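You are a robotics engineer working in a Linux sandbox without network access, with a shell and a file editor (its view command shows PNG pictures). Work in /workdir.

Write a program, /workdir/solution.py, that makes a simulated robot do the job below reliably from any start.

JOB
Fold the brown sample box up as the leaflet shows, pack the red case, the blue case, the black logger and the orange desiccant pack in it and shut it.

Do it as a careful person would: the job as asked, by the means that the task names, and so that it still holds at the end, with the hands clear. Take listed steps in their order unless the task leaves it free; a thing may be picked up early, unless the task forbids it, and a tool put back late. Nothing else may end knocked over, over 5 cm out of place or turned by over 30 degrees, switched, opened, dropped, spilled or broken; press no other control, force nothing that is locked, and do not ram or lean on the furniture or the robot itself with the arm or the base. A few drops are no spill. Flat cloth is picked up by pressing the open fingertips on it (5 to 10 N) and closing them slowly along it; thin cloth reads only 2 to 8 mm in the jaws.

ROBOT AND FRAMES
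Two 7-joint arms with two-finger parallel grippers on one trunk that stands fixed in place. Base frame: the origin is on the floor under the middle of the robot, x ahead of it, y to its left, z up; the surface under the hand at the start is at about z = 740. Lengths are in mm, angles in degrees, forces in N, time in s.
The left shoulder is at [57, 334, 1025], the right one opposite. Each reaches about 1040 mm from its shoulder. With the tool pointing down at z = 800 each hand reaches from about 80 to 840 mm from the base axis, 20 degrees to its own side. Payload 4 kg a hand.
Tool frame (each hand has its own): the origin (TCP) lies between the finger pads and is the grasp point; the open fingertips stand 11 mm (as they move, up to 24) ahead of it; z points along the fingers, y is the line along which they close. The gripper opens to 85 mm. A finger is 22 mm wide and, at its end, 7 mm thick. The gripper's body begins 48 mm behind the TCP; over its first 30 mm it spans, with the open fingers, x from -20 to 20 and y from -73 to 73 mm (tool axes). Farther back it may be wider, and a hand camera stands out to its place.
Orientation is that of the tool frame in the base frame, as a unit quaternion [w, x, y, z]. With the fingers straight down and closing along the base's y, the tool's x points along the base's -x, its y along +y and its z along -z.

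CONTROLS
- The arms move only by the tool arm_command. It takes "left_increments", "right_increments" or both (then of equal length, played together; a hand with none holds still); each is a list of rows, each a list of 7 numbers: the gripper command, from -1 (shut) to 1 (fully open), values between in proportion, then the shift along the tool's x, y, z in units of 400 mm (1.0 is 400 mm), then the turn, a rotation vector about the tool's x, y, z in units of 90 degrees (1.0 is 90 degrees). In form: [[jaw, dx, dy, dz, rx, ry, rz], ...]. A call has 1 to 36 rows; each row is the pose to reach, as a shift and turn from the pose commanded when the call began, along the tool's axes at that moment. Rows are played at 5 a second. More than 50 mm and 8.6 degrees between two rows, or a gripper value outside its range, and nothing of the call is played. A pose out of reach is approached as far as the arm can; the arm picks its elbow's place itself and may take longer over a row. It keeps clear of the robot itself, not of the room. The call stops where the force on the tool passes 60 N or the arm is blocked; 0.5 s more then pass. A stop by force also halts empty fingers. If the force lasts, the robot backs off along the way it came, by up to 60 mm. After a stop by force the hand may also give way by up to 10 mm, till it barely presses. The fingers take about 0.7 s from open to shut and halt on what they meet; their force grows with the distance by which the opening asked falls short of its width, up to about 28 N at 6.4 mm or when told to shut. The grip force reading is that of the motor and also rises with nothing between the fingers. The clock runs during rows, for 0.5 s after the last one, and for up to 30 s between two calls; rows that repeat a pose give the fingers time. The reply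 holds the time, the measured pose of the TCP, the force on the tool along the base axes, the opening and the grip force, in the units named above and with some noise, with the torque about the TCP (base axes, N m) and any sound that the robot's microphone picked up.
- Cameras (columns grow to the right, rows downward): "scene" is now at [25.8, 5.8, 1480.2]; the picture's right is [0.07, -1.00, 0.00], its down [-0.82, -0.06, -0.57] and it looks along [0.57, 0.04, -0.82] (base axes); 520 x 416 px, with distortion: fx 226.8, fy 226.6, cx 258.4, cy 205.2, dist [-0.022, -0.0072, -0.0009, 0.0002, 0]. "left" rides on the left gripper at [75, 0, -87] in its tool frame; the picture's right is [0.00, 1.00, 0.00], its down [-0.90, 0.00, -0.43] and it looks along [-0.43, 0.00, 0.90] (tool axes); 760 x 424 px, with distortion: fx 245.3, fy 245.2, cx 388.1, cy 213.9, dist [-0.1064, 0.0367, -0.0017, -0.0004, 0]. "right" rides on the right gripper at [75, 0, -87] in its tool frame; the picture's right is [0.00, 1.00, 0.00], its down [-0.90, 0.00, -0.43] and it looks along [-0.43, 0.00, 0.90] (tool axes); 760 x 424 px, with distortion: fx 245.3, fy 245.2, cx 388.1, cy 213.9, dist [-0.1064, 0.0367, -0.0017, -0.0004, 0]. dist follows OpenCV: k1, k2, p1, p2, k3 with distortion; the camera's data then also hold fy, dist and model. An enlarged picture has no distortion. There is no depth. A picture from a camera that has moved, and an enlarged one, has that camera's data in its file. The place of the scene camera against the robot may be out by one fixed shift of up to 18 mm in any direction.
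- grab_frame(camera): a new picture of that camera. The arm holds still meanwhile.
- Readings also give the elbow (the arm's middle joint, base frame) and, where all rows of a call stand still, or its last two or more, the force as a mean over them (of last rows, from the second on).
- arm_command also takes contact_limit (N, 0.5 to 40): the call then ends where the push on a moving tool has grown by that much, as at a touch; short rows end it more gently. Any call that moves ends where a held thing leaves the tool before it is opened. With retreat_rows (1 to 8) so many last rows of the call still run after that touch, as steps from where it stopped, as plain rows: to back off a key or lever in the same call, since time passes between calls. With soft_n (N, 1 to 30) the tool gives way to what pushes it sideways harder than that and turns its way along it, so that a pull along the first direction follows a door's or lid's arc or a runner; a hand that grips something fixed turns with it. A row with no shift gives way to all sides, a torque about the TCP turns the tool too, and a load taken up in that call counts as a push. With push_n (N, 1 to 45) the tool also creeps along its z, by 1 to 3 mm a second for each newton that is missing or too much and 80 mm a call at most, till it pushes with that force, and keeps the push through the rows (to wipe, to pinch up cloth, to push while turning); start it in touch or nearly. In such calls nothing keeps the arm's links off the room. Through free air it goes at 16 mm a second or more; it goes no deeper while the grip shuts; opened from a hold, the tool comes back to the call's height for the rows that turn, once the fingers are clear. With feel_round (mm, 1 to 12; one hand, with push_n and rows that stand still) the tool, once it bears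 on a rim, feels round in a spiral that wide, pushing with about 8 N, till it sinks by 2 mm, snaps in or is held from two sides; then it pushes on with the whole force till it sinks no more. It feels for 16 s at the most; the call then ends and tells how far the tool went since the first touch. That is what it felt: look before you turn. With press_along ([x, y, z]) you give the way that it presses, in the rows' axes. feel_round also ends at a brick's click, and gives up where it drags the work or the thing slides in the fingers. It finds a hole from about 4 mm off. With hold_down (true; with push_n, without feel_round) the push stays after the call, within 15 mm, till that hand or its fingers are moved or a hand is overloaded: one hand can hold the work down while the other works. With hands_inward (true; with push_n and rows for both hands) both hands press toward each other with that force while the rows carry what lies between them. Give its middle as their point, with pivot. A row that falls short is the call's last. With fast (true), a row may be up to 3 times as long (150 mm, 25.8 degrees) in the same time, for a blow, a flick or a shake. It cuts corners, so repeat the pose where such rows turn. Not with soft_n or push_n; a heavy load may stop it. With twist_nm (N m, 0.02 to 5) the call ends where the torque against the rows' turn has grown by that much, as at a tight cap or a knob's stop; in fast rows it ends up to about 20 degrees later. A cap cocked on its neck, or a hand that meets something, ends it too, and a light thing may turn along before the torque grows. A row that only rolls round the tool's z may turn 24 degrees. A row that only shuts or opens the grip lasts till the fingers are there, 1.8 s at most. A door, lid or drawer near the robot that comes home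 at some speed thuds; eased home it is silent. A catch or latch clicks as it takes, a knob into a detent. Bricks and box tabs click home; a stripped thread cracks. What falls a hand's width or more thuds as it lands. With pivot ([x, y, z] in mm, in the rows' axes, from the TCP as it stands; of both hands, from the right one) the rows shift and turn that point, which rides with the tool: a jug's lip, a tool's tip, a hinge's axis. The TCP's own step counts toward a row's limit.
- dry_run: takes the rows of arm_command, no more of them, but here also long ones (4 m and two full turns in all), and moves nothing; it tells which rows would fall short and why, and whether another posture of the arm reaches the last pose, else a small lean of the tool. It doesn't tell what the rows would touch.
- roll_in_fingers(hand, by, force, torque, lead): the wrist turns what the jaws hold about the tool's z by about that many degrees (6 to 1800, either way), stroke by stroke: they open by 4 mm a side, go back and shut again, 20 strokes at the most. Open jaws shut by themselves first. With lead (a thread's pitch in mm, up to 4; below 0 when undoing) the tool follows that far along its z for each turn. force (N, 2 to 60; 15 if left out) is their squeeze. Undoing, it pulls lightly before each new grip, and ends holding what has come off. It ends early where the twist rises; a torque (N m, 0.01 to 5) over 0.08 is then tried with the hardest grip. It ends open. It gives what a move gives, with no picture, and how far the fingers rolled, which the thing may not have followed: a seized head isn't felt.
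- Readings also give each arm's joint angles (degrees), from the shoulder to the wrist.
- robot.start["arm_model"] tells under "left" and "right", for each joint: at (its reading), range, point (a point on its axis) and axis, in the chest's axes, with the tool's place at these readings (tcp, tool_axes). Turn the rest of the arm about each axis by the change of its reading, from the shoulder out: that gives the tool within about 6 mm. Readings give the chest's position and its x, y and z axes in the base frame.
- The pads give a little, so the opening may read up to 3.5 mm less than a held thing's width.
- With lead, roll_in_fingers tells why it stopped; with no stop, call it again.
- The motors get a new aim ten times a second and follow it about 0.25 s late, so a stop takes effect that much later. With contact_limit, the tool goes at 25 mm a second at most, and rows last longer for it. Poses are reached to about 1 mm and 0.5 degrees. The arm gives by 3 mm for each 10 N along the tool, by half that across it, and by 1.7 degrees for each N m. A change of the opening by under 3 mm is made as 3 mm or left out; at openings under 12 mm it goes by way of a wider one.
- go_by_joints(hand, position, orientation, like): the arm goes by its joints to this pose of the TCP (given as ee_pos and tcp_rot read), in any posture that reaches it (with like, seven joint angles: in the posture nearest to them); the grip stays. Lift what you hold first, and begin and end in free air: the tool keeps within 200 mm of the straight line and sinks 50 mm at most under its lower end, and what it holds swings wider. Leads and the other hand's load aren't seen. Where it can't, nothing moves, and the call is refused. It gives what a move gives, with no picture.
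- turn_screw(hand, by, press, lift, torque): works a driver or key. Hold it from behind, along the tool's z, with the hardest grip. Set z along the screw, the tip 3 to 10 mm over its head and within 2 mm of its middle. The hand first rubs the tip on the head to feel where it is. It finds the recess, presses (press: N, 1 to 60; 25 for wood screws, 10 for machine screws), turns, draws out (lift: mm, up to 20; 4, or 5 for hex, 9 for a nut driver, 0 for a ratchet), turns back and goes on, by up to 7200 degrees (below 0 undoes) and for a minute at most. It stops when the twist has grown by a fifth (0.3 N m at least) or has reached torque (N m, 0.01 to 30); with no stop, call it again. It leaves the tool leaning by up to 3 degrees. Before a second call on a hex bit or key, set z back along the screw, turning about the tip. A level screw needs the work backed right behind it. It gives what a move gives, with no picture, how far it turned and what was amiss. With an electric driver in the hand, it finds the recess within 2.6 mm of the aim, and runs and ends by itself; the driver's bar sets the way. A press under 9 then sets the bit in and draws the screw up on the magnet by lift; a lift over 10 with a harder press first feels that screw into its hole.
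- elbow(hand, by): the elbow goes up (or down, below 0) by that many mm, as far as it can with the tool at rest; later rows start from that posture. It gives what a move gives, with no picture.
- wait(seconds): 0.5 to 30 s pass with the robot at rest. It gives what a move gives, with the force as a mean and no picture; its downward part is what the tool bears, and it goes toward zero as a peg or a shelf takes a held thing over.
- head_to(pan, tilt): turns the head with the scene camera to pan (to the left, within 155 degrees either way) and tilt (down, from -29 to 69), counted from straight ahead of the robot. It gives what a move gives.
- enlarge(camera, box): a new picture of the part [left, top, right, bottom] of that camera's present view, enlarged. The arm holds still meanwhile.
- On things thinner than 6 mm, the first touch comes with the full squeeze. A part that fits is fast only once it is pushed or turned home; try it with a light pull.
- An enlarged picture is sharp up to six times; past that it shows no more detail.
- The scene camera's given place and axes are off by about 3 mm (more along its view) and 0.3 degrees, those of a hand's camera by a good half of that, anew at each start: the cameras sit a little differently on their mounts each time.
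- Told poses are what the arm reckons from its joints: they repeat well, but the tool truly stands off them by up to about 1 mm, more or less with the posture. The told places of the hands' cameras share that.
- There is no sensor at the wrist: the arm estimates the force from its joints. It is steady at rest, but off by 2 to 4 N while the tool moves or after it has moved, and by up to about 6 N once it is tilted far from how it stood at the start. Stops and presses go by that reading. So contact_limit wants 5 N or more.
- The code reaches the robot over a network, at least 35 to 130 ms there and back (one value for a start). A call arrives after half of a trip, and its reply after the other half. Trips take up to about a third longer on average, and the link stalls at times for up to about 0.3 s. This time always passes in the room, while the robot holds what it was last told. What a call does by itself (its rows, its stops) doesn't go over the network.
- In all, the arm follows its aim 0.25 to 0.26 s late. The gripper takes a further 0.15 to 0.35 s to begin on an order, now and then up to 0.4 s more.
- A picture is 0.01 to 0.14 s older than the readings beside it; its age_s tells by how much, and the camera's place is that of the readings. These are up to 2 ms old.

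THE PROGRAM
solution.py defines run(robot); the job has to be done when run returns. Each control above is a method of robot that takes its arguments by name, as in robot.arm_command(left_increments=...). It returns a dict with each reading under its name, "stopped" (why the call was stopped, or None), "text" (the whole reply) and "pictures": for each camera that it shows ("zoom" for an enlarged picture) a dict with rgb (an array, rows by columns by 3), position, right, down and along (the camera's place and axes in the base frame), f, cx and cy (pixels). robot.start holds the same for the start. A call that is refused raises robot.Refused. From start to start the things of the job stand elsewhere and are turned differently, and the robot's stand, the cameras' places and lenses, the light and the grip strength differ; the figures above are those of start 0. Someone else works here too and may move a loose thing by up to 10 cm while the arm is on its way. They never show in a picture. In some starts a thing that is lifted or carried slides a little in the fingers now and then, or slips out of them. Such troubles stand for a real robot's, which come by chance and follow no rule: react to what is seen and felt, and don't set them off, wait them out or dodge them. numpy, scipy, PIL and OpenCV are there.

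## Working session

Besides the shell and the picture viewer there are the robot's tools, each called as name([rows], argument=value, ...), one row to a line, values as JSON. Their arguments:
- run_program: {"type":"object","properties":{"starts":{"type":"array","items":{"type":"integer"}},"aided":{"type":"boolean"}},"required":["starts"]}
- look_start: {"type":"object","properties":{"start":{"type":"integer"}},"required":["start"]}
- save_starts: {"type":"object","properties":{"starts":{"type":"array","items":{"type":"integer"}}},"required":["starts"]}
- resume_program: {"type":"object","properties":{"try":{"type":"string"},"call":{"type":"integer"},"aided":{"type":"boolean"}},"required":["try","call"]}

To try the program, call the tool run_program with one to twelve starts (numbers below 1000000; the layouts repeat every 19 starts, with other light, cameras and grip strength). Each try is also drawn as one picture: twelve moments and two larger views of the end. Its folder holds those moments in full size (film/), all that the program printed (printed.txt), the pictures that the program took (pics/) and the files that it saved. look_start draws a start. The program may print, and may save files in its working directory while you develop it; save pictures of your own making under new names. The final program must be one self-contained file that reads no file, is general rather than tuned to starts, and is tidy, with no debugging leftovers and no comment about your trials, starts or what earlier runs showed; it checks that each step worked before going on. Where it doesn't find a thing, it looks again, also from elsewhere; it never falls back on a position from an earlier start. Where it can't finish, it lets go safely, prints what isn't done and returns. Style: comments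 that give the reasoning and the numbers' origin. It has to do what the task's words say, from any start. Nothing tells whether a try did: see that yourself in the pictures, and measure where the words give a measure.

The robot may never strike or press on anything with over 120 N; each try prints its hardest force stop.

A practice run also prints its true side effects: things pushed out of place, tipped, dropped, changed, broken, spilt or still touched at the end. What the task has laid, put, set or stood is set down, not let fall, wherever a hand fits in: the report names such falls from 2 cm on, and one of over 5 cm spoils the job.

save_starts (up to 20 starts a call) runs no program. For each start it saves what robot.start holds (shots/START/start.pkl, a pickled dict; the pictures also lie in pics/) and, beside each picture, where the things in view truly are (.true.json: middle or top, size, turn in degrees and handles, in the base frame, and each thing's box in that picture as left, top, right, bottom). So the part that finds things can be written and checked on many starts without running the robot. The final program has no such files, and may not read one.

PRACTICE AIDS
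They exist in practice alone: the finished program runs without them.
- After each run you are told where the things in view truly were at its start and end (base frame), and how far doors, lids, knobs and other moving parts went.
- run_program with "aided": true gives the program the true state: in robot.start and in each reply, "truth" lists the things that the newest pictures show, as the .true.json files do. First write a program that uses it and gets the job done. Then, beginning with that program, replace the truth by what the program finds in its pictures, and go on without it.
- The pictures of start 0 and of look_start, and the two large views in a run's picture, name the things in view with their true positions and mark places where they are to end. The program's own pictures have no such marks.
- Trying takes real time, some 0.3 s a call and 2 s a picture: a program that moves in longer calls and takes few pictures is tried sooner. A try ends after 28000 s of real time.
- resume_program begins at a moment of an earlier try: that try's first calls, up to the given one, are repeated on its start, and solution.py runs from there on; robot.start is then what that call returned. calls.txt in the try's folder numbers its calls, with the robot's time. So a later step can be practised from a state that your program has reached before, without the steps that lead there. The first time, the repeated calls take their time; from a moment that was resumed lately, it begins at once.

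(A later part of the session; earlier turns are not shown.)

run_program(starts=[270,271,274,275,281,282,289,276], aided=true)

```text
start 270: the program ran to its end; ended at 686 s after 373 calls; force stops 0; side effects: box lid is still touched; picture: runs/077_start270/film.png
truly, at the start (base frame, mm): brown sample box middle [470.0, -160.0, 741.0], turned -156.0 degrees; red case middle [733.0, 135.0, 755.0], turned 82.0 degrees; brown sample box inside top [470.0, -162.0, 743.0], turned -156.0 degrees; blue case middle [662.0, 148.0, 755.0], turned 75.0 degrees; black logger middle [592.0, 162.0, 754.0], turned 81.0 degrees; orange desiccant pack middle [521.0, 176.0, 755.0], turned 77.0 degrees; brown sample box back wall middle [513.0, -257.0, 741.0], turned to -0.0 degrees (shut 90.0, open 0.0); brown sample box left back ear middle [618.0, -210.0, 741.0], turned to 0.0 degrees (shut 90.0, open 0.0); brown sample box left side middle [575.0, -113.0, 741.0], turned to 0.0 degrees (shut 90.0, open 0.0); brown sample box right back ear middle [407.0, -303.0, 741.0], turned to 0.0 degrees (shut 90.0, open 0.0); brown sample box right side middle [364.0, -207.0, 741.0], turned to 0.0 degrees (shut 90.0, open 0.0); brown sample box lid middle [553.0, -349.0, 741.0], turned to 0.0 degrees (shut 90.0, open 0.0); brown sample box front wall middle [427.0, -64.0, 741.0], turned to -0.0 degrees (shut 90.0, open 0.0); goods board middle [627.0, 155.0, 743.0], turned 79.0 degrees; brown sample box left lid wing middle [651.0, -309.0, 741.0], turned to 0.0 degrees (shut 90.0, open 0.0); manifold y valve middle [632.0, 429.0, 785.0], turned 90.0 degrees
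truly, at the end (base frame, mm): brown sample box middle [434.0, -142.0, 785.0], turned -180.0 degrees; brown sample box inside top [434.0, -144.0, 786.0], turned -180.0 degrees; black logger middle [592.0, 162.0, 754.0], turned 81.0 degrees; orange desiccant pack middle [521.0, 176.0, 755.0], turned 77.0 degrees; brown sample box lid middle [435.0, -336.0, 741.0], turned to 0.0 degrees (shut 90.0, open 0.0); brown sample box left lid wing middle [520.0, -338.0, 760.0], turned to 95.6 degrees (shut 90.0, open 0.0); brown sample box right lid wing middle [350.0, -339.0, 760.0], turned to 94.9 degrees (shut 90.0, open 0.0); brown sample box lid flap middle [436.0, -424.0, 757.0], turned to 52.7 degrees (shut 90.0, open 0.0); brown sample box back wall middle [434.0, -235.0, 741.0], turned to 32.3 degrees (shut 90.0, open 0.0); brown sample box left back ear middle [499.0, -223.0, 762.0], turned to 84.5 degrees (shut 90.0, open 0.0); brown sample box right back ear middle [370.0, -224.0, 762.0], turned to 84.4 degrees (shut 90.0, open 0.0); brown sample box left side middle [526.0, -155.0, 806.0], turned to 89.6 degrees (shut 90.0, open 0.0); brown sample box right side middle [342.0, -156.0, 806.0], turned to 89.6 degrees (shut 90.0, open 0.0); brown sample box wall top middle [434.0, -102.0, 868.0], turned to 93.0 degrees (shut 90.0, open 0.0); brown sample box inner wall middle [434.0, -92.0, 846.0], turned to 86.1 degrees (shut 90.0, open 0.0); brown sample box front wall middle [434.0, -86.0, 849.0], turned to 89.4 degrees (shut 90.0, open 0.0)
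truly, parts that move: brown sample box back wall turns from 90 (shut) to 0 (open) degrees: -0 at the start, -1.8 to 81.7 on the way, 32.3 at the end; brown sample box left back ear turns from 90 (shut) to 0 (open) degrees: 0 at the start, -27.9 to 143.6 on the way, 84.5 at the end; brown sample box left side turns from 90 (shut) to 0 (open) degrees: 0 at the start, 0 to 146.5 on the way, 89.6 at the end; brown sample box right back ear turns from 90 (shut) to 0 (open) degrees: 0 at the start, -56.2 to 142.4 on the way, 84.4 at the end; brown sample box right side turns from 90 (shut) to 0 (open) degrees: 0 at the start, 0 to 154 on the way, 89.6 at the end; brown sample box lid turns from 90 (shut) to 0 (open) degrees: 0 at the start, -0.2 to 11 on the way, 0 at the end; brown sample box front wall turns from 90 (shut) to 0 (open) degrees: -0 at the start, -0.2 to 90.6 on the way, 89.4 at the end; brown sample box left lid wing turns from 90 (shut) to 0 (open) degrees: 0 at the start, 0 to 160.8 on the way, 95.6 at the end
finished 373

start 271: the program ran to its end; ended at 753 s after 419 calls; force stops 0; side effects: box lid is still touched; picture: runs/077_start271/film.png
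truly, at the start (base frame, mm): brown sample box middle [533.0, -80.0, 741.0], turned 157.0 degrees; red case middle [508.0, 195.0, 755.0], turned -79.0 degrees; brown sample box inside top [532.0, -81.0, 743.0], turned 157.0 degrees; blue case middle [579.0, 205.0, 755.0], turned -86.0 degrees; black logger middle [650.0, 215.0, 754.0], turned -80.0 degrees; orange desiccant pack middle [721.0, 226.0, 755.0], turned -84.0 degrees; brown sample box back wall middle [491.0, -177.0, 741.0], turned to -0.0 degrees (shut 90.0, open 0.0); goods board middle [614.0, 210.0, 743.0], turned -82.0 degrees; brown sample box left side middle [639.0, -125.0, 741.0], turned to 0.0 degrees (shut 90.0, open 0.0); brown sample box left back ear middle [598.0, -222.0, 741.0], turned to 0.0 degrees (shut 90.0, open 0.0); manifold y valve middle [682.0, 479.0, 785.0], turned 90.0 degrees; brown sample box right side middle [426.0, -34.0, 741.0], turned to 0.0 degrees (shut 90.0, open 0.0); brown sample box right back ear middle [385.0, -131.0, 741.0], turned to 0.0 degrees (shut 90.0, open 0.0); brown sample box lid middle [452.0, -270.0, 741.0], turned to -0.0 degrees (shut 90.0, open 0.0); brown sample box front wall middle [574.0, 17.0, 741.0], turned to -0.0 degrees (shut 90.0, open 0.0); brown sample box left lid wing middle [547.0, -314.0, 741.0], turned to 0.0 degrees (shut 90.0, open 0.0)
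truly, at the end (base frame, mm): brown sample box middle [478.0, -108.0, 784.0], turned -179.0 degrees; red case middle [508.0, 195.0, 755.0], turned -79.0 degrees; brown sample box inside top [478.0, -110.0, 785.0], turned -179.0 degrees; blue case middle [579.0, 205.0, 755.0], turned -86.0 degrees; black logger middle [650.0, 215.0, 754.0], turned -80.0 degrees; brown sample box lid middle [480.0, -302.0, 741.0], turned to 0.1 degrees (shut 90.0, open 0.0); brown sample box right lid wing middle [394.0, -306.0, 760.0], turned to 93.6 degrees (shut 90.0, open 0.0); brown sample box left lid wing middle [565.0, -304.0, 760.0], turned to 95.8 degrees (shut 90.0, open 0.0); brown sample box lid flap middle [480.0, -389.0, 758.0], turned to 55.7 degrees (shut 90.0, open 0.0); brown sample box back wall middle [479.0, -202.0, 741.0], turned to 31.7 degrees (shut 90.0, open 0.0); brown sample box right back ear middle [414.0, -190.0, 763.0], turned to 84.9 degrees (shut 90.0, open 0.0); brown sample box left back ear middle [543.0, -188.0, 763.0], turned to 85.5 degrees (shut 90.0, open 0.0); brown sample box right side middle [386.0, -122.0, 805.0], turned to 89.7 degrees (shut 90.0, open 0.0); brown sample box left side middle [570.0, -120.0, 805.0], turned to 89.6 degrees (shut 90.0, open 0.0); brown sample box wall top middle [477.0, -66.0, 866.0], turned to 92.8 degrees (shut 90.0, open 0.0); brown sample box inner wall middle [477.0, -57.0, 844.0], turned to 86.3 degrees (shut 90.0, open 0.0)
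truly, parts that move: brown sample box back wall turns from 90 (shut) to 0 (open) degrees: -0 at the start, -1.9 to 79.9 on the way, 31.7 at the end; brown sample box left side turns from 90 (shut) to 0 (open) degrees: 0 at the start, 0 to 146.7 on the way, 89.6 at the end; brown sample box left back ear turns from 90 (shut) to 0 (open) degrees: 0 at the start, -27.9 to 145.3 on the way, 85.5 at the end; brown sample box right side turns from 90 (shut) to 0 (open) degrees: 0 at the start, 0 to 154.6 on the way, 89.7 at the end; brown sample box right back ear turns from 90 (shut) to 0 (open) degrees: 0 at the start, -58.1 to 145.5 on the way, 84.9 at the end; brown sample box lid turns from 90 (shut) to 0 (open) degrees: -0 at the start, -0.2 to 13.6 on the way, 0.1 at the end; brown sample box front wall turns from 90 (shut) to 0 (open) degrees: -0 at the start, -0.2 to 90.6 on the way, 89.4 at the end; brown sample box left lid wing turns from 90 (shut) to 0 (open) degrees: 0 at the start, 0 to 161.2 on the way, 95.8 at the end
finished 419

start 274: the program ran to its end; ended at 660 s after 359 calls; force stops 0; side effects: box lid is still touched; picture: runs/077_start274/film.png
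truly, at the start (base frame, mm): brown sample box middle [491.0, -186.0, 741.0], turned -177.0 degrees; red case middle [558.0, 140.0, 755.0], turned -67.0 degrees; brown sample box inside top [491.0, -188.0, 743.0], turned -177.0 degrees; blue case middle [626.0, 164.0, 755.0], turned -74.0 degrees; black logger middle [693.0, 189.0, 754.0], turned -68.0 degrees; orange desiccant pack middle [761.0, 213.0, 755.0], turned -72.0 degrees; goods board middle [660.0, 177.0, 743.0], turned -70.0 degrees; manifold y valve middle [632.0, 429.0, 785.0], turned 90.0 degrees; brown sample box front wall middle [485.0, -80.0, 741.0], turned to -0.0 degrees (shut 90.0, open 0.0); brown sample box right front ear middle [369.0, -85.0, 741.0], turned to -0.0 degrees (shut 90.0, open 0.0); brown sample box wall top middle [483.0, -53.0, 741.0], turned to -0.0 degrees (shut 90.0, open 0.0); brown sample box right side middle [375.0, -193.0, 741.0], turned to 0.0 degrees (shut 90.0, open 0.0); brown sample box inner wall middle [482.0, -26.0, 741.0], turned to -0.0 degrees (shut 90.0, open 0.0); brown sample box left front ear middle [600.0, -72.0, 741.0], turned to -0.0 degrees (shut 90.0, open 0.0); brown sample box back wall middle [497.0, -292.0, 741.0], turned to -0.0 degrees (shut 90.0, open 0.0); brown sample box left side middle [606.0, -180.0, 741.0], turned to 0.0 degrees (shut 90.0, open 0.0)
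truly, at the end (base frame, mm): brown sample box middle [440.0, -138.0, 785.0], turned -180.0 degrees; red case middle [558.0, 140.0, 755.0], turned -67.0 degrees; brown sample box inside top [440.0, -141.0, 785.0], turned -180.0 degrees; blue case middle [626.0, 164.0, 755.0], turned -74.0 degrees; brown sample box lid middle [441.0, -332.0, 741.0], turned to 0.0 degrees (shut 90.0, open 0.0); brown sample box right lid wing middle [355.0, -336.0, 760.0], turned to 94.0 degrees (shut 90.0, open 0.0); brown sample box left lid wing middle [526.0, -335.0, 760.0], turned to 95.4 degrees (shut 90.0, open 0.0); brown sample box lid flap middle [442.0, -420.0, 757.0], turned to 53.6 degrees (shut 90.0, open 0.0); brown sample box back wall middle [440.0, -232.0, 741.0], turned to 31.9 degrees (shut 90.0, open 0.0); brown sample box right back ear middle [376.0, -220.0, 762.0], turned to 84.6 degrees (shut 90.0, open 0.0); brown sample box left back ear middle [505.0, -219.0, 763.0], turned to 85.7 degrees (shut 90.0, open 0.0); brown sample box right side middle [348.0, -152.0, 805.0], turned to 89.7 degrees (shut 90.0, open 0.0); brown sample box left side middle [532.0, -151.0, 805.0], turned to 89.5 degrees (shut 90.0, open 0.0); brown sample box wall top middle [439.0, -97.0, 867.0], turned to 92.8 degrees (shut 90.0, open 0.0); brown sample box inner wall middle [439.0, -88.0, 845.0], turned to 86.4 degrees (shut 90.0, open 0.0); brown sample box front wall middle [439.0, -82.0, 849.0], turned to 89.4 degrees (shut 90.0, open 0.0)
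truly, parts that move: brown sample box front wall turns from 90 (shut) to 0 (open) degrees: -0 at the start, -0.2 to 90.6 on the way, 89.4 at the end; brown sample box right front ear turns from 90 (shut) to 0 (open) degrees: -0 at the start, -60.5 to 146.4 on the way, 89.6 at the end; brown sample box wall top turns from 90 (shut) to 0 (open) degrees: -0 at the start, -3.2 to 95 on the way, 92.8 at the end; brown sample box right side turns from 90 (shut) to 0 (open) degrees: 0 at the start, 0 to 155.2 on the way, 89.7 at the end; brown sample box inner wall turns from 90 (shut) to 0 (open) degrees: -0 at the start, -0 to 126.1 on the way, 86.4 at the end; brown sample box left front ear turns from 90 (shut) to 0 (open) degrees: -0 at the start, -24.8 to 144.6 on the way, 89.6 at the end; brown sample box back wall turns from 90 (shut) to 0 (open) degrees: -0 at the start, -2 to 82 on the way, 31.9 at the end; brown sample box left side turns from 90 (shut) to 0 (open) degrees: 0 at the start, 0 to 145.1 on the way, 89.5 at the end
finished 359

start 275: the program ran to its end; ended at 724 s after 424 calls; force stops 1, the hardest at 60 N; side effects: box lid is still touched; picture: runs/077_start275/film.png
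truly, at the start (base frame, mm): brown sample box middle [458.0, -215.0, 741.0], turned 169.0 degrees; red case middle [601.0, 157.0, 755.0], turned -106.0 degrees; brown sample box inside top [458.0, -217.0, 743.0], turned 169.0 degrees; blue case middle [669.0, 133.0, 755.0], turned -113.0 degrees; black logger middle [737.0, 109.0, 754.0], turned -107.0 degrees; orange desiccant pack middle [805.0, 85.0, 755.0], turned -111.0 degrees; brown sample box left side middle [572.0, -237.0, 741.0], turned to 0.0 degrees (shut 90.0, open 0.0); brown sample box front wall middle [478.0, -111.0, 741.0], turned to -0.0 degrees (shut 90.0, open 0.0); brown sample box back wall middle [439.0, -319.0, 741.0], turned to -0.0 degrees (shut 90.0, open 0.0); brown sample box left front ear middle [592.0, -131.0, 741.0], turned to -0.0 degrees (shut 90.0, open 0.0); brown sample box wall top middle [483.0, -84.0, 741.0], turned to -0.0 degrees (shut 90.0, open 0.0); brown sample box left back ear middle [552.0, -340.0, 741.0], turned to 0.0 degrees (shut 90.0, open 0.0); brown sample box inner wall middle [488.0, -58.0, 741.0], turned to 0.0 degrees (shut 90.0, open 0.0); brown sample box right side middle [345.0, -194.0, 741.0], turned to 0.0 degrees (shut 90.0, open 0.0); manifold y valve middle [632.0, 379.0, 785.0], turned 90.0 degrees; goods board middle [703.0, 121.0, 743.0], turned -109.0 degrees
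truly, at the end (base frame, mm): brown sample box middle [430.0, -145.0, 785.0], turned -180.0 degrees; brown sample box inside top [430.0, -147.0, 785.0], turned -180.0 degrees; orange desiccant pack middle [805.0, 85.0, 755.0], turned -111.0 degrees; brown sample box lid middle [431.0, -339.0, 741.0], turned to 0.0 degrees (shut 90.0, open 0.0); brown sample box right lid wing middle [345.0, -342.0, 760.0], turned to 94.5 degrees (shut 90.0, open 0.0); brown sample box left lid wing middle [516.0, -342.0, 760.0], turned to 95.6 degrees (shut 90.0, open 0.0); brown sample box lid flap middle [431.0, -426.0, 758.0], turned to 58.5 degrees (shut 90.0, open 0.0); brown sample box back wall middle [430.0, -238.0, 741.0], turned to 31.9 degrees (shut 90.0, open 0.0); brown sample box left back ear middle [495.0, -226.0, 762.0], turned to 84.8 degrees (shut 90.0, open 0.0); brown sample box right back ear middle [365.0, -227.0, 762.0], turned to 84.7 degrees (shut 90.0, open 0.0); brown sample box left side middle [521.0, -157.0, 805.0], turned to 89.6 degrees (shut 90.0, open 0.0); brown sample box right side middle [338.0, -158.0, 805.0], turned to 89.7 degrees (shut 90.0, open 0.0); brown sample box wall top middle [429.0, -104.0, 867.0], turned to 92.9 degrees (shut 90.0, open 0.0); brown sample box front wall middle [429.0, -88.0, 848.0], turned to 89.4 degrees (shut 90.0, open 0.0); leaflet middle [779.0, -219.0, 873.0], turned -82.0 degrees
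truly, parts that move: brown sample box left side turns from 90 (shut) to 0 (open) degrees: 0 at the start, 0 to 146.8 on the way, 89.6 at the end; brown sample box front wall turns from 90 (shut) to 0 (open) degrees: -0 at the start, -0.2 to 90.6 on the way, 89.4 at the end; brown sample box back wall turns from 90 (shut) to 0 (open) degrees: -0 at the start, -1.5 to 80.5 on the way, 31.9 at the end; brown sample box left front ear turns from 90 (shut) to 0 (open) degrees: -0 at the start, -28 to 146.3 on the way, 89.6 at the end; brown sample box wall top turns from 90 (shut) to 0 (open) degrees: -0 at the start, -1.7 to 95 on the way, 92.9 at the end; brown sample box left back ear turns from 90 (shut) to 0 (open) degrees: 0 at the start, -28 to 144.2 on the way, 84.8 at the end; brown sample box inner wall turns from 90 (shut) to 0 (open) degrees: 0 at the start, 0 to 125 on the way, 85.8 at the end; brown sample box right side turns from 90 (shut) to 0 (open) degrees: 0 at the start, 0 to 155.4 on the way, 89.7 at the end
folding the near side: the left hand was stopped: stopped in row 2 (right hand): the force on the tool passed its limit at 60 N (the readings are from after the stop); the commanded pose is now the measured one
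finished 424

start 281: the program ran to its end; ended at 717 s after 399 calls; force stops 0; side effects: box lid is still touched; picture: runs/077_start281/film.png
truly, at the start (base frame, mm): brown sample box middle [358.0, -205.0, 741.0], turned 172.0 degrees; red case middle [588.0, 73.0, 755.0], turned 97.0 degrees; brown sample box inside top [358.0, -206.0, 743.0], turned 172.0 degrees; blue case middle [516.0, 68.0, 755.0], turned 90.0 degrees; black logger middle [445.0, 64.0, 754.0], turned 96.0 degrees; orange desiccant pack middle [373.0, 59.0, 755.0], turned 92.0 degrees; leaflet middle [656.0, -283.0, 873.0], turned -104.0 degrees; brown sample box left side middle [473.0, -220.0, 741.0], turned to 0.0 degrees (shut 90.0, open 0.0); manifold y valve middle [532.0, 329.0, 785.0], turned 90.0 degrees; brown sample box left back ear middle [458.0, -325.0, 741.0], turned to 0.0 degrees (shut 90.0, open 0.0); manifold y valve middle [632.0, 329.0, 785.0], turned 90.0 degrees; brown sample box left front ear middle [487.0, -114.0, 741.0], turned to -0.0 degrees (shut 90.0, open 0.0); manifold y valve middle [532.0, 401.0, 785.0], turned 90.0 degrees; brown sample box left lid wing middle [434.0, -426.0, 741.0], turned to 0.0 degrees (shut 90.0, open 0.0); goods board middle [480.0, 66.0, 743.0], turned 94.0 degrees; brown sample box back wall middle [344.0, -309.0, 741.0], turned to -0.0 degrees (shut 90.0, open 0.0)
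truly, at the end (base frame, mm): brown sample box middle [332.0, -191.0, 785.0], turned -180.0 degrees; brown sample box inside top [332.0, -193.0, 785.0], turned -180.0 degrees; black logger middle [445.0, 64.0, 754.0], turned 96.0 degrees; orange desiccant pack middle [373.0, 59.0, 755.0], turned 92.0 degrees; brown sample box lid middle [333.0, -385.0, 741.0], turned to 0.3 degrees (shut 90.0, open 0.0); brown sample box right lid wing middle [248.0, -388.0, 760.0], turned to 95.2 degrees (shut 90.0, open 0.0); brown sample box left lid wing middle [418.0, -387.0, 760.0], turned to 95.4 degrees (shut 90.0, open 0.0); brown sample box lid flap middle [334.0, -472.0, 757.0], turned to 54.4 degrees (shut 90.0, open 0.0); brown sample box back wall middle [332.0, -284.0, 742.0], turned to 31.4 degrees (shut 90.0, open 0.0); brown sample box right back ear middle [268.0, -273.0, 763.0], turned to 84.2 degrees (shut 90.0, open 0.0); brown sample box left back ear middle [397.0, -271.0, 763.0], turned to 86.8 degrees (shut 90.0, open 0.0); brown sample box right side middle [240.0, -204.0, 805.0], turned to 89.5 degrees (shut 90.0, open 0.0); brown sample box left side middle [424.0, -203.0, 805.0], turned to 89.6 degrees (shut 90.0, open 0.0); brown sample box wall top middle [331.0, -149.0, 867.0], turned to 92.7 degrees (shut 90.0, open 0.0); brown sample box inner wall middle [331.0, -140.0, 844.0], turned to 86.4 degrees (shut 90.0, open 0.0); brown sample box front wall middle [331.0, -134.0, 848.0], turned to 89.4 degrees (shut 90.0, open 0.0)
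truly, parts that move: brown sample box left side turns from 90 (shut) to 0 (open) degrees: 0 at the start, 0 to 149.2 on the way, 89.6 at the end; brown sample box left back ear turns from 90 (shut) to 0 (open) degrees: 0 at the start, -38 to 147.6 on the way, 86.8 at the end; brown sample box left front ear turns from 90 (shut) to 0 (open) degrees: -0 at the start, -38.1 to 145.8 on the way, 89.6 at the end; brown sample box left lid wing turns from 90 (shut) to 0 (open) degrees: 0 at the start, 0 to 160.4 on the way, 95.4 at the end; brown sample box back wall turns from 90 (shut) to 0 (open) degrees: -0 at the start, -1.3 to 81.2 on the way, 31.4 at the end; brown sample box lid flap turns from 90 (shut) to 0 (open) degrees: 0 at the start, -2.9 to 101.1 on the way, 54.4 at the end; brown sample box lid turns from 90 (shut) to 0 (open) degrees: 0 at the start, -0.4 to 8.2 on the way, 0.3 at the end; brown sample box right lid wing turns from 90 (shut) to 0 (open) degrees: 0 at the start, 0 to 160.1 on the way, 95.2 at the end
finished 399

start 282: the program ran to its end; ended at 672 s after 391 calls; force stops 0; side effects: box lid is still touched; picture: runs/077_start282/film.png
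truly, at the start (base frame, mm): brown sample box middle [501.0, -171.0, 741.0], turned 179.0 degrees; red case middle [456.0, 88.0, 755.0], turned -88.0 degrees; brown sample box inside top [501.0, -173.0, 743.0], turned 179.0 degrees; blue case middle [528.0, 87.0, 755.0], turned -95.0 degrees; black logger middle [600.0, 86.0, 754.0], turned -89.0 degrees; orange desiccant pack middle [672.0, 84.0, 755.0], turned -93.0 degrees; brown sample box back wall middle [499.0, -277.0, 741.0], turned to -0.0 degrees (shut 90.0, open 0.0); manifold y valve middle [632.0, 379.0, 785.0], turned 90.0 degrees; goods board middle [564.0, 86.0, 743.0], turned -91.0 degrees; brown sample box right back ear middle [383.0, -274.0, 741.0], turned to 0.0 degrees (shut 90.0, open 0.0); brown sample box lid middle [496.0, -378.0, 741.0], turned to 0.0 degrees (shut 90.0, open 0.0); brown sample box right side middle [385.0, -169.0, 741.0], turned to 0.0 degrees (shut 90.0, open 0.0); brown sample box left back ear middle [614.0, -279.0, 741.0], turned to 0.0 degrees (shut 90.0, open 0.0); brown sample box right lid wing middle [391.0, -378.0, 741.0], turned to 0.0 degrees (shut 90.0, open 0.0); brown sample box left side middle [617.0, -174.0, 741.0], turned to 0.0 degrees (shut 90.0, open 0.0); manifold y valve middle [632.0, 451.0, 785.0], turned 90.0 degrees
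truly, at the end (base frame, mm): brown sample box middle [429.0, -144.0, 788.0], turned -179.0 degrees; red case middle [456.0, 88.0, 755.0], turned -88.0 degrees; brown sample box inside top [429.0, -146.0, 789.0], turned -179.0 degrees; blue case middle [528.0, 87.0, 755.0], turned -95.0 degrees; brown sample box lid middle [432.0, -337.0, 741.0], turned to 3.5 degrees (shut 90.0, open 0.0); brown sample box right lid wing middle [346.0, -341.0, 760.0], turned to 94.7 degrees (shut 90.0, open 0.0); brown sample box left lid wing middle [517.0, -339.0, 760.0], turned to 94.4 degrees (shut 90.0, open 0.0); brown sample box lid flap middle [433.0, -424.0, 758.0], turned to 57.4 degrees (shut 90.0, open 0.0); brown sample box back wall middle [430.0, -237.0, 743.0], turned to 29.1 degrees (shut 90.0, open 0.0); brown sample box left back ear middle [495.0, -224.0, 765.0], turned to 85.2 degrees (shut 90.0, open 0.0); brown sample box right back ear middle [365.0, -226.0, 765.0], turned to 83.8 degrees (shut 90.0, open 0.0); brown sample box left side middle [521.0, -156.0, 809.0], turned to 89.6 degrees (shut 90.0, open 0.0); brown sample box right side middle [338.0, -158.0, 809.0], turned to 89.5 degrees (shut 90.0, open 0.0); brown sample box wall top middle [429.0, -103.0, 871.0], turned to 92.9 degrees (shut 90.0, open 0.0); brown sample box inner wall middle [429.0, -94.0, 849.0], turned to 86.3 degrees (shut 90.0, open 0.0); brown sample box front wall middle [429.0, -88.0, 853.0], turned to 89.4 degrees (shut 90.0, open 0.0)
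truly, parts that move: brown sample box back wall turns from 90 (shut) to 0 (open) degrees: -0 at the start, -2 to 74.2 on the way, 29.1 at the end; brown sample box right back ear turns from 90 (shut) to 0 (open) degrees: 0 at the start, -56 to 140.6 on the way, 83.8 at the end; brown sample box lid turns from 90 (shut) to 0 (open) degrees: 0 at the start, -0.2 to 20.9 on the way, 3.5 at the end; brown sample box right side turns from 90 (shut) to 0 (open) degrees: 0 at the start, 0 to 153.9 on the way, 89.5 at the end; brown sample box left back ear turns from 90 (shut) to 0 (open) degrees: 0 at the start, -27.9 to 145.8 on the way, 85.2 at the end; brown sample box right lid wing turns from 90 (shut) to 0 (open) degrees: 0 at the start, 0 to 159.2 on the way, 94.7 at the end; brown sample box left side turns from 90 (shut) to 0 (open) degrees: 0 at the start, 0 to 146.6 on the way, 89.6 at the end; brown sample box left lid wing turns from 90 (shut) to 0 (open) degrees: 0 at the start, 0 to 158.9 on the way, 94.4 at the end
finished 391

start 289: the program ran to its end; ended at 734 s after 403 calls; force stops 0; side effects: box lid is still touched; picture: runs/077_start289/film.png
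truly, at the start (base frame, mm): brown sample box middle [470.0, -161.0, 741.0], turned -156.0 degrees; red case middle [733.0, 135.0, 755.0], turned 82.0 degrees; brown sample box inside top [470.0, -162.0, 743.0], turned -156.0 degrees; blue case middle [662.0, 148.0, 755.0], turned 75.0 degrees; black logger middle [592.0, 162.0, 754.0], turned 81.0 degrees; orange desiccant pack middle [521.0, 175.0, 755.0], turned 77.0 degrees; brown sample box left side middle [575.0, -114.0, 741.0], turned to 0.0 degrees (shut 90.0, open 0.0); brown sample box back wall middle [513.0, -257.0, 741.0], turned to -0.0 degrees (shut 90.0, open 0.0); brown sample box left back ear middle [618.0, -210.0, 741.0], turned to 0.0 degrees (shut 90.0, open 0.0); brown sample box front wall middle [427.0, -64.0, 741.0], turned to -0.0 degrees (shut 90.0, open 0.0); brown sample box left front ear middle [532.0, -15.0, 741.0], turned to -0.0 degrees (shut 90.0, open 0.0); brown sample box wall top middle [416.0, -39.0, 741.0], turned to -0.0 degrees (shut 90.0, open 0.0); brown sample box right side middle [364.0, -207.0, 741.0], turned to 0.0 degrees (shut 90.0, open 0.0); brown sample box inner wall middle [405.0, -14.0, 741.0], turned to 0.0 degrees (shut 90.0, open 0.0); brown sample box right back ear middle [407.0, -304.0, 741.0], turned to 0.0 degrees (shut 90.0, open 0.0); brown sample box lid middle [553.0, -349.0, 741.0], turned to 0.0 degrees (shut 90.0, open 0.0)
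truly, at the end (base frame, mm): brown sample box middle [431.0, -138.0, 785.0], turned -179.0 degrees; brown sample box inside top [431.0, -140.0, 785.0], turned -179.0 degrees; black logger middle [592.0, 162.0, 754.0], turned 81.0 degrees; orange desiccant pack middle [521.0, 175.0, 755.0], turned 77.0 degrees; brown sample box lid middle [434.0, -332.0, 741.0], turned to 0.6 degrees (shut 90.0, open 0.0); brown sample box right lid wing middle [349.0, -337.0, 760.0], turned to 96.3 degrees (shut 90.0, open 0.0); brown sample box left lid wing middle [520.0, -334.0, 760.0], turned to 94.8 degrees (shut 90.0, open 0.0); brown sample box lid flap middle [436.0, -420.0, 757.0], turned to 52.9 degrees (shut 90.0, open 0.0); brown sample box back wall middle [432.0, -232.0, 742.0], turned to 30.9 degrees (shut 90.0, open 0.0); brown sample box right back ear middle [367.0, -221.0, 763.0], turned to 84.3 degrees (shut 90.0, open 0.0); brown sample box left back ear middle [497.0, -218.0, 763.0], turned to 85.8 degrees (shut 90.0, open 0.0); brown sample box right side middle [339.0, -152.0, 805.0], turned to 89.6 degrees (shut 90.0, open 0.0); brown sample box left side middle [522.0, -149.0, 805.0], turned to 89.6 degrees (shut 90.0, open 0.0); brown sample box wall top middle [430.0, -96.0, 866.0], turned to 92.7 degrees (shut 90.0, open 0.0); brown sample box inner wall middle [430.0, -87.0, 844.0], turned to 86.5 degrees (shut 90.0, open 0.0); brown sample box front wall middle [429.0, -81.0, 848.0], turned to 89.4 degrees (shut 90.0, open 0.0)
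truly, parts that move: brown sample box left side turns from 90 (shut) to 0 (open) degrees: 0 at the start, 0 to 146.8 on the way, 89.6 at the end; brown sample box back wall turns from 90 (shut) to 0 (open) degrees: -0 at the start, -2.1 to 78.3 on the way, 30.9 at the end; brown sample box left back ear turns from 90 (shut) to 0 (open) degrees: 0 at the start, -28 to 146.1 on the way, 85.8 at the end; brown sample box front wall turns from 90 (shut) to 0 (open) degrees: -0 at the start, -0.2 to 90.6 on the way, 89.4 at the end; brown sample box left front ear turns from 90 (shut) to 0 (open) degrees: -0 at the start, -28.1 to 146.4 on the way, 89.6 at the end; brown sample box wall top turns from 90 (shut) to 0 (open) degrees: -0 at the start, -3.2 to 95.1 on the way, 92.7 at the end; brown sample box right side turns from 90 (shut) to 0 (open) degrees: 0 at the start, 0 to 151.6 on the way, 89.6 at the end; brown sample box inner wall turns from 90 (shut) to 0 (open) degrees: 0 at the start, 0 to 126 on the way, 86.5 at the end
finished 403

start 276: the program ran to its end; ended at 722 s after 402 calls; force stops 0; side effects: box lid is still touched; picture: runs/077_start276/film.png
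truly, at the start (base frame, mm): brown sample box middle [445.0, -183.0, 741.0], turned 149.0 degrees; red case middle [432.0, 126.0, 755.0], turned -74.0 degrees; brown sample box inside top [445.0, -184.0, 743.0], turned 149.0 degrees; blue case middle [502.0, 143.0, 755.0], turned -81.0 degrees; black logger middle [572.0, 159.0, 754.0], turned -75.0 degrees; orange desiccant pack middle [642.0, 176.0, 755.0], turned -79.0 degrees; goods board middle [537.0, 151.0, 743.0], turned -77.0 degrees; manifold y valve middle [582.0, 429.0, 785.0], turned 90.0 degrees; brown sample box right side middle [346.0, -124.0, 741.0], turned to 0.0 degrees (shut 90.0, open 0.0); manifold y valve middle [682.0, 429.0, 785.0], turned 90.0 degrees; brown sample box back wall middle [391.0, -274.0, 741.0], turned to -0.0 degrees (shut 90.0, open 0.0); brown sample box front wall middle [499.0, -92.0, 741.0], turned to -0.0 degrees (shut 90.0, open 0.0); manifold y valve middle [582.0, 501.0, 785.0], turned 90.0 degrees; brown sample box right back ear middle [292.0, -214.0, 741.0], turned to 0.0 degrees (shut 90.0, open 0.0); brown sample box left side middle [545.0, -242.0, 741.0], turned to 0.0 degrees (shut 90.0, open 0.0); brown sample box wall top middle [513.0, -68.0, 741.0], turned to -0.0 degrees (shut 90.0, open 0.0)
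truly, at the end (base frame, mm): brown sample box middle [385.0, -173.0, 790.0], turned -179.0 degrees; red case middle [432.0, 126.0, 755.0], turned -74.0 degrees; brown sample box inside top [385.0, -176.0, 790.0], turned -179.0 degrees; blue case middle [502.0, 143.0, 755.0], turned -81.0 degrees; brown sample box lid middle [387.0, -366.0, 741.0], turned to 4.3 degrees (shut 90.0, open 0.0); brown sample box right lid wing middle [302.0, -370.0, 760.0], turned to 95.0 degrees (shut 90.0, open 0.0); brown sample box left lid wing middle [472.0, -368.0, 760.0], turned to 95.2 degrees (shut 90.0, open 0.0); brown sample box lid flap middle [388.0, -453.0, 758.0], turned to 57.3 degrees (shut 90.0, open 0.0); brown sample box back wall middle [386.0, -266.0, 743.0], turned to 28.9 degrees (shut 90.0, open 0.0); brown sample box right back ear middle [321.0, -255.0, 766.0], turned to 83.8 degrees (shut 90.0, open 0.0); brown sample box left back ear middle [450.0, -253.0, 766.0], turned to 85.2 degrees (shut 90.0, open 0.0); brown sample box right side middle [293.0, -188.0, 810.0], turned to 89.5 degrees (shut 90.0, open 0.0); brown sample box left side middle [477.0, -185.0, 810.0], turned to 89.5 degrees (shut 90.0, open 0.0); brown sample box wall top middle [384.0, -134.0, 873.0], turned to 92.8 degrees (shut 90.0, open 0.0); brown sample box inner wall middle [384.0, -124.0, 851.0], turned to 86.4 degrees (shut 90.0, open 0.0); brown sample box front wall middle [384.0, -118.0, 855.0], turned to 89.4 degrees (shut 90.0, open 0.0)
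truly, parts that move: brown sample box right side turns from 90 (shut) to 0 (open) degrees: 0 at the start, 0 to 152 on the way, 89.5 at the end; brown sample box back wall turns from 90 (shut) to 0 (open) degrees: -0 at the start, -1.4 to 73.7 on the way, 28.9 at the end; brown sample box front wall turns from 90 (shut) to 0 (open) degrees: -0 at the start, -0.2 to 90.6 on the way, 89.4 at the end; brown sample box right back ear turns from 90 (shut) to 0 (open) degrees: 0 at the start, -49.4 to 142.8 on the way, 83.8 at the end; brown sample box left side turns from 90 (shut) to 0 (open) degrees: 0 at the start, 0 to 146.7 on the way, 89.5 at the end; brown sample box wall top turns from 90 (shut) to 0 (open) degrees: -0 at the start, -3.3 to 95 on the way, 92.8 at the end; brown sample box right front ear turns from 90 (shut) to 0 (open) degrees: -0 at the start, -49.4 to 144.1 on the way, 89.6 at the end; brown sample box left back ear turns from 90 (shut) to 0 (open) degrees: 0 at the start, -27.9 to 145.4 on the way, 85.2 at the end
finished 402
```

```bash
cd /workdir && python3 cr2.py 2,15 077; python3 cr2.py 4,9,12,14 077 | grep -c OK;  python3 cr2.py 4,9,12,14 077 | grep -v OK
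```

```text
077_start270
  2 in+2 free z+1.0,+0.3,+0.4,+0.4 F-4,-10,-15,-16 arcF-2 OK0
  2 in+2 free z+1.1,+0.8,+0.9,+0.9 F-6,-8,-13,-15 arcF-2 OK1
  2 in+2 free z-0.2,-0.8,-0.9 F-4,-10,-15 arcF-17 OK24
  15 in+11 free z+0.5,+0.4,+0.6 F-8,-11,-13 arcF-12 OK26
077_start271
  2 in+2 free z+1.4,+0.7,+0.7,+0.7 F-2,-6,-12,-13 arcF-0 fail
  2 in+1 free z+0.9,+0.5,+0.5,+0.4 F-4,-8,-12,-14 arcF0 fail
  2 in+3 free z-0.3,-0.2,-0.4,-0.4 F-3,-8,-11,-15 arcF-16 OK23
  15 in+6 free z+1.1,+1.0,+1.9,+1.6,+1.2 F-5,-8,-10,-12,-15 arcF-17 OK25
077_start274
  2 in+16 free z+1.0,+0.7,+1.1,+0.7,+0.7 F-5,-11,-13,-14,-16 arcF-18 OK23
  15 in+17 free z+0.7,+0.5,+0.5,+1.1 F-3,-8,-10,-13 arcF-14 OK24
077_start275
  2 in+4 free z+1.1,+1.1,+0.9,+0.6 F-2,-8,-11,-15 arcF-2 fail
  2 in+4 free z+1.2,+1.0,+1.0,+1.5 F-3,-6,-13,-2 STOP
  2 in+3 free z+0.5,+0.7,+0.6,+0.5 F-4,-7,-12,-15 arcF-17 OK23
  15 in+10 free z+0.9,+0.5,+1.4 F-4,-12,-15 arcF-16 OK26
077_start276
  2 in+3 free z+0.3,+0.3,+0.2,+0.2 F-2,-7,-11,-13 arcF-15 OK23
  15 in+12 free z+1.4,+1.3,+1.5 F-6,-11,-14 arcF-1 fail
  15 in+12 free z+1.0,+1.2,+2.0 F-7,-11,-14 arcF-0 fail
  15 in+12 free z+0.0,+0.3,+0.2 F-6,-12,-16 arcF-15 OK26
077_start281
  2 in+52 tabl z+0.2,+0.3,+0.2,+0.2 F-3,-8,-11,-12 arcF-14 OK21
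  15 in+8 free z+0.4,+0.7,+0.7 F-6,-10,-13 arcF-13 OK26
077_start282
  2 in+8 free z+0.3,+0.2,+0.1,+0.1 F-2,-7,-13,-13 arcF-13 OK24
  15 in+7 free z+0.6,+0.5,+0.4 F-4,-9,-11 arcF-11 OK25
077_start289
  2 in+2 free z+0.5,+0.3,+0.0 F-4,-9,-13 arcF1 fail
  2 in+2 free z+1.8,+2.3,+2.2,+2.4,+2.3,+2.2 F-1,-0,-1,0,-0,-1 arcF1 fail
  2 in+5 free z-0.6,-0.3,-0.8,-0.8 F-2,-8,-13,-14 arcF-16 OK22
  15 in+12 free z+1.0,+0.8,+1.5 F-8,-12,-14 arcF-3 OK3
  15 in+12 free z+0.5,+0.9,+0.7 F-8,-11,-16 arcF-15 OK28
32
077_start270
077_start271
077_start274
077_start275
077_start276
  4 in+14 tabl z+0.3,+0.2,+0.2,+0.7 F2,8,12,13 arcF-1 fail
077_start281
  9 in+33 tabl z-0.1,+0.0,-0.1,-0.2 F2,10,12,13 arcF0 fail
077_start282
077_start289
```

```bash
cd /workdir && ls && wc -l src/*.py && cat ed.py mk.py && grep -n "clearances" -r src/
```

```text
__pycache__
cr.py
cr2.py
drop.txt
ed.py
exp.py
feas.py
fin.py
final_071.py
fl.sh
lg.sh
lib.py
lib_v1.py
mapt.py
mk.py
mk.sh
out.sh
pics
px.py
rect.py
runs
sh2.py
sh3.py
sheet.py
shots
sol_064.py
solution.py
src
src_046
src_054
src_057
src_064
src_071
st.sh
start0
steps.py
steps_v1.py
t1.py
t10.py
t11.py
t12.py
t2.py
t3.py
t4.py
t5.py
t6.py
t7.py
t8.py
t9.py
tab.py
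top.py
v
x1.py
x2.py
x3.py
  161 src/a_geometry.py
  216 src/b_vision.py
  109 src/c_goods.py
  167 src/d_motion.py
  110 src/dev.py
  288 src/e_bench.py
  460 src/f_fold.py
  240 src/g_pack.py
   26 src/h_run.py
 1777 total
import os
os.chdir('/workdir/src')
def sub(f,a,b,n=1):
    s=open(f).read();assert a in s,(f,a);open(f,'w').write(s.replace(a,b) if n==0 else s.replace(a,b,n))
def between(f,a,b,new):
    s=open(f).read();i=s.index(a);j=s.index(b,i) if b else len(s);open(f,'w').write(s[:i]+new+s[j:])
# usage: mk.py [stop] [run-dir first]   builds the development solution.py
import sys,glob,pickle,zlib,base64
src=''.join(open(f).read() for f in sorted(glob.glob('src/[a-h]_*.py')))
src=src.replace('    return np.median(np.abs(r)) < 1 and','    box.quality = len(r), np.median(np.abs(r)), spread\n    return np.median(np.abs(r)) < 1 and')
a=sys.argv[1:];stop=int(a[0]) if a else 99;state='';first=0;call=0
if len(a)>1:
    d=glob.glob(f'runs/{a[1]}*')[0];first=int(a[2]);s=pickle.load(open(d+'/states.pkl','rb'))[first];call=int(a[3]) if len(a)>3 else s['call']
    state=base64.b64encode(zlib.compress(pickle.dumps(s))).decode();print('resume',d[5:],'call',call)
open('solution.py','w').write(src+f'STOP={stop};FIRST={first};RESUME_CALL={call};STATE={state!r};OVER={a[4] if len(a)>4 else {}}\n'+open('src/dev.py').read())
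compile(open('solution.py').read(),'s','exec')
src/f_fold.py:13:        self.clearances = cycle((.5, 1.1, -.1))      # the arm errs by 0.5 mm, so each try differs
src/f_fold.py:76:            ground += next(self.clearances) + 1.8 - (pad_now()[1] - 1 + sag)
```

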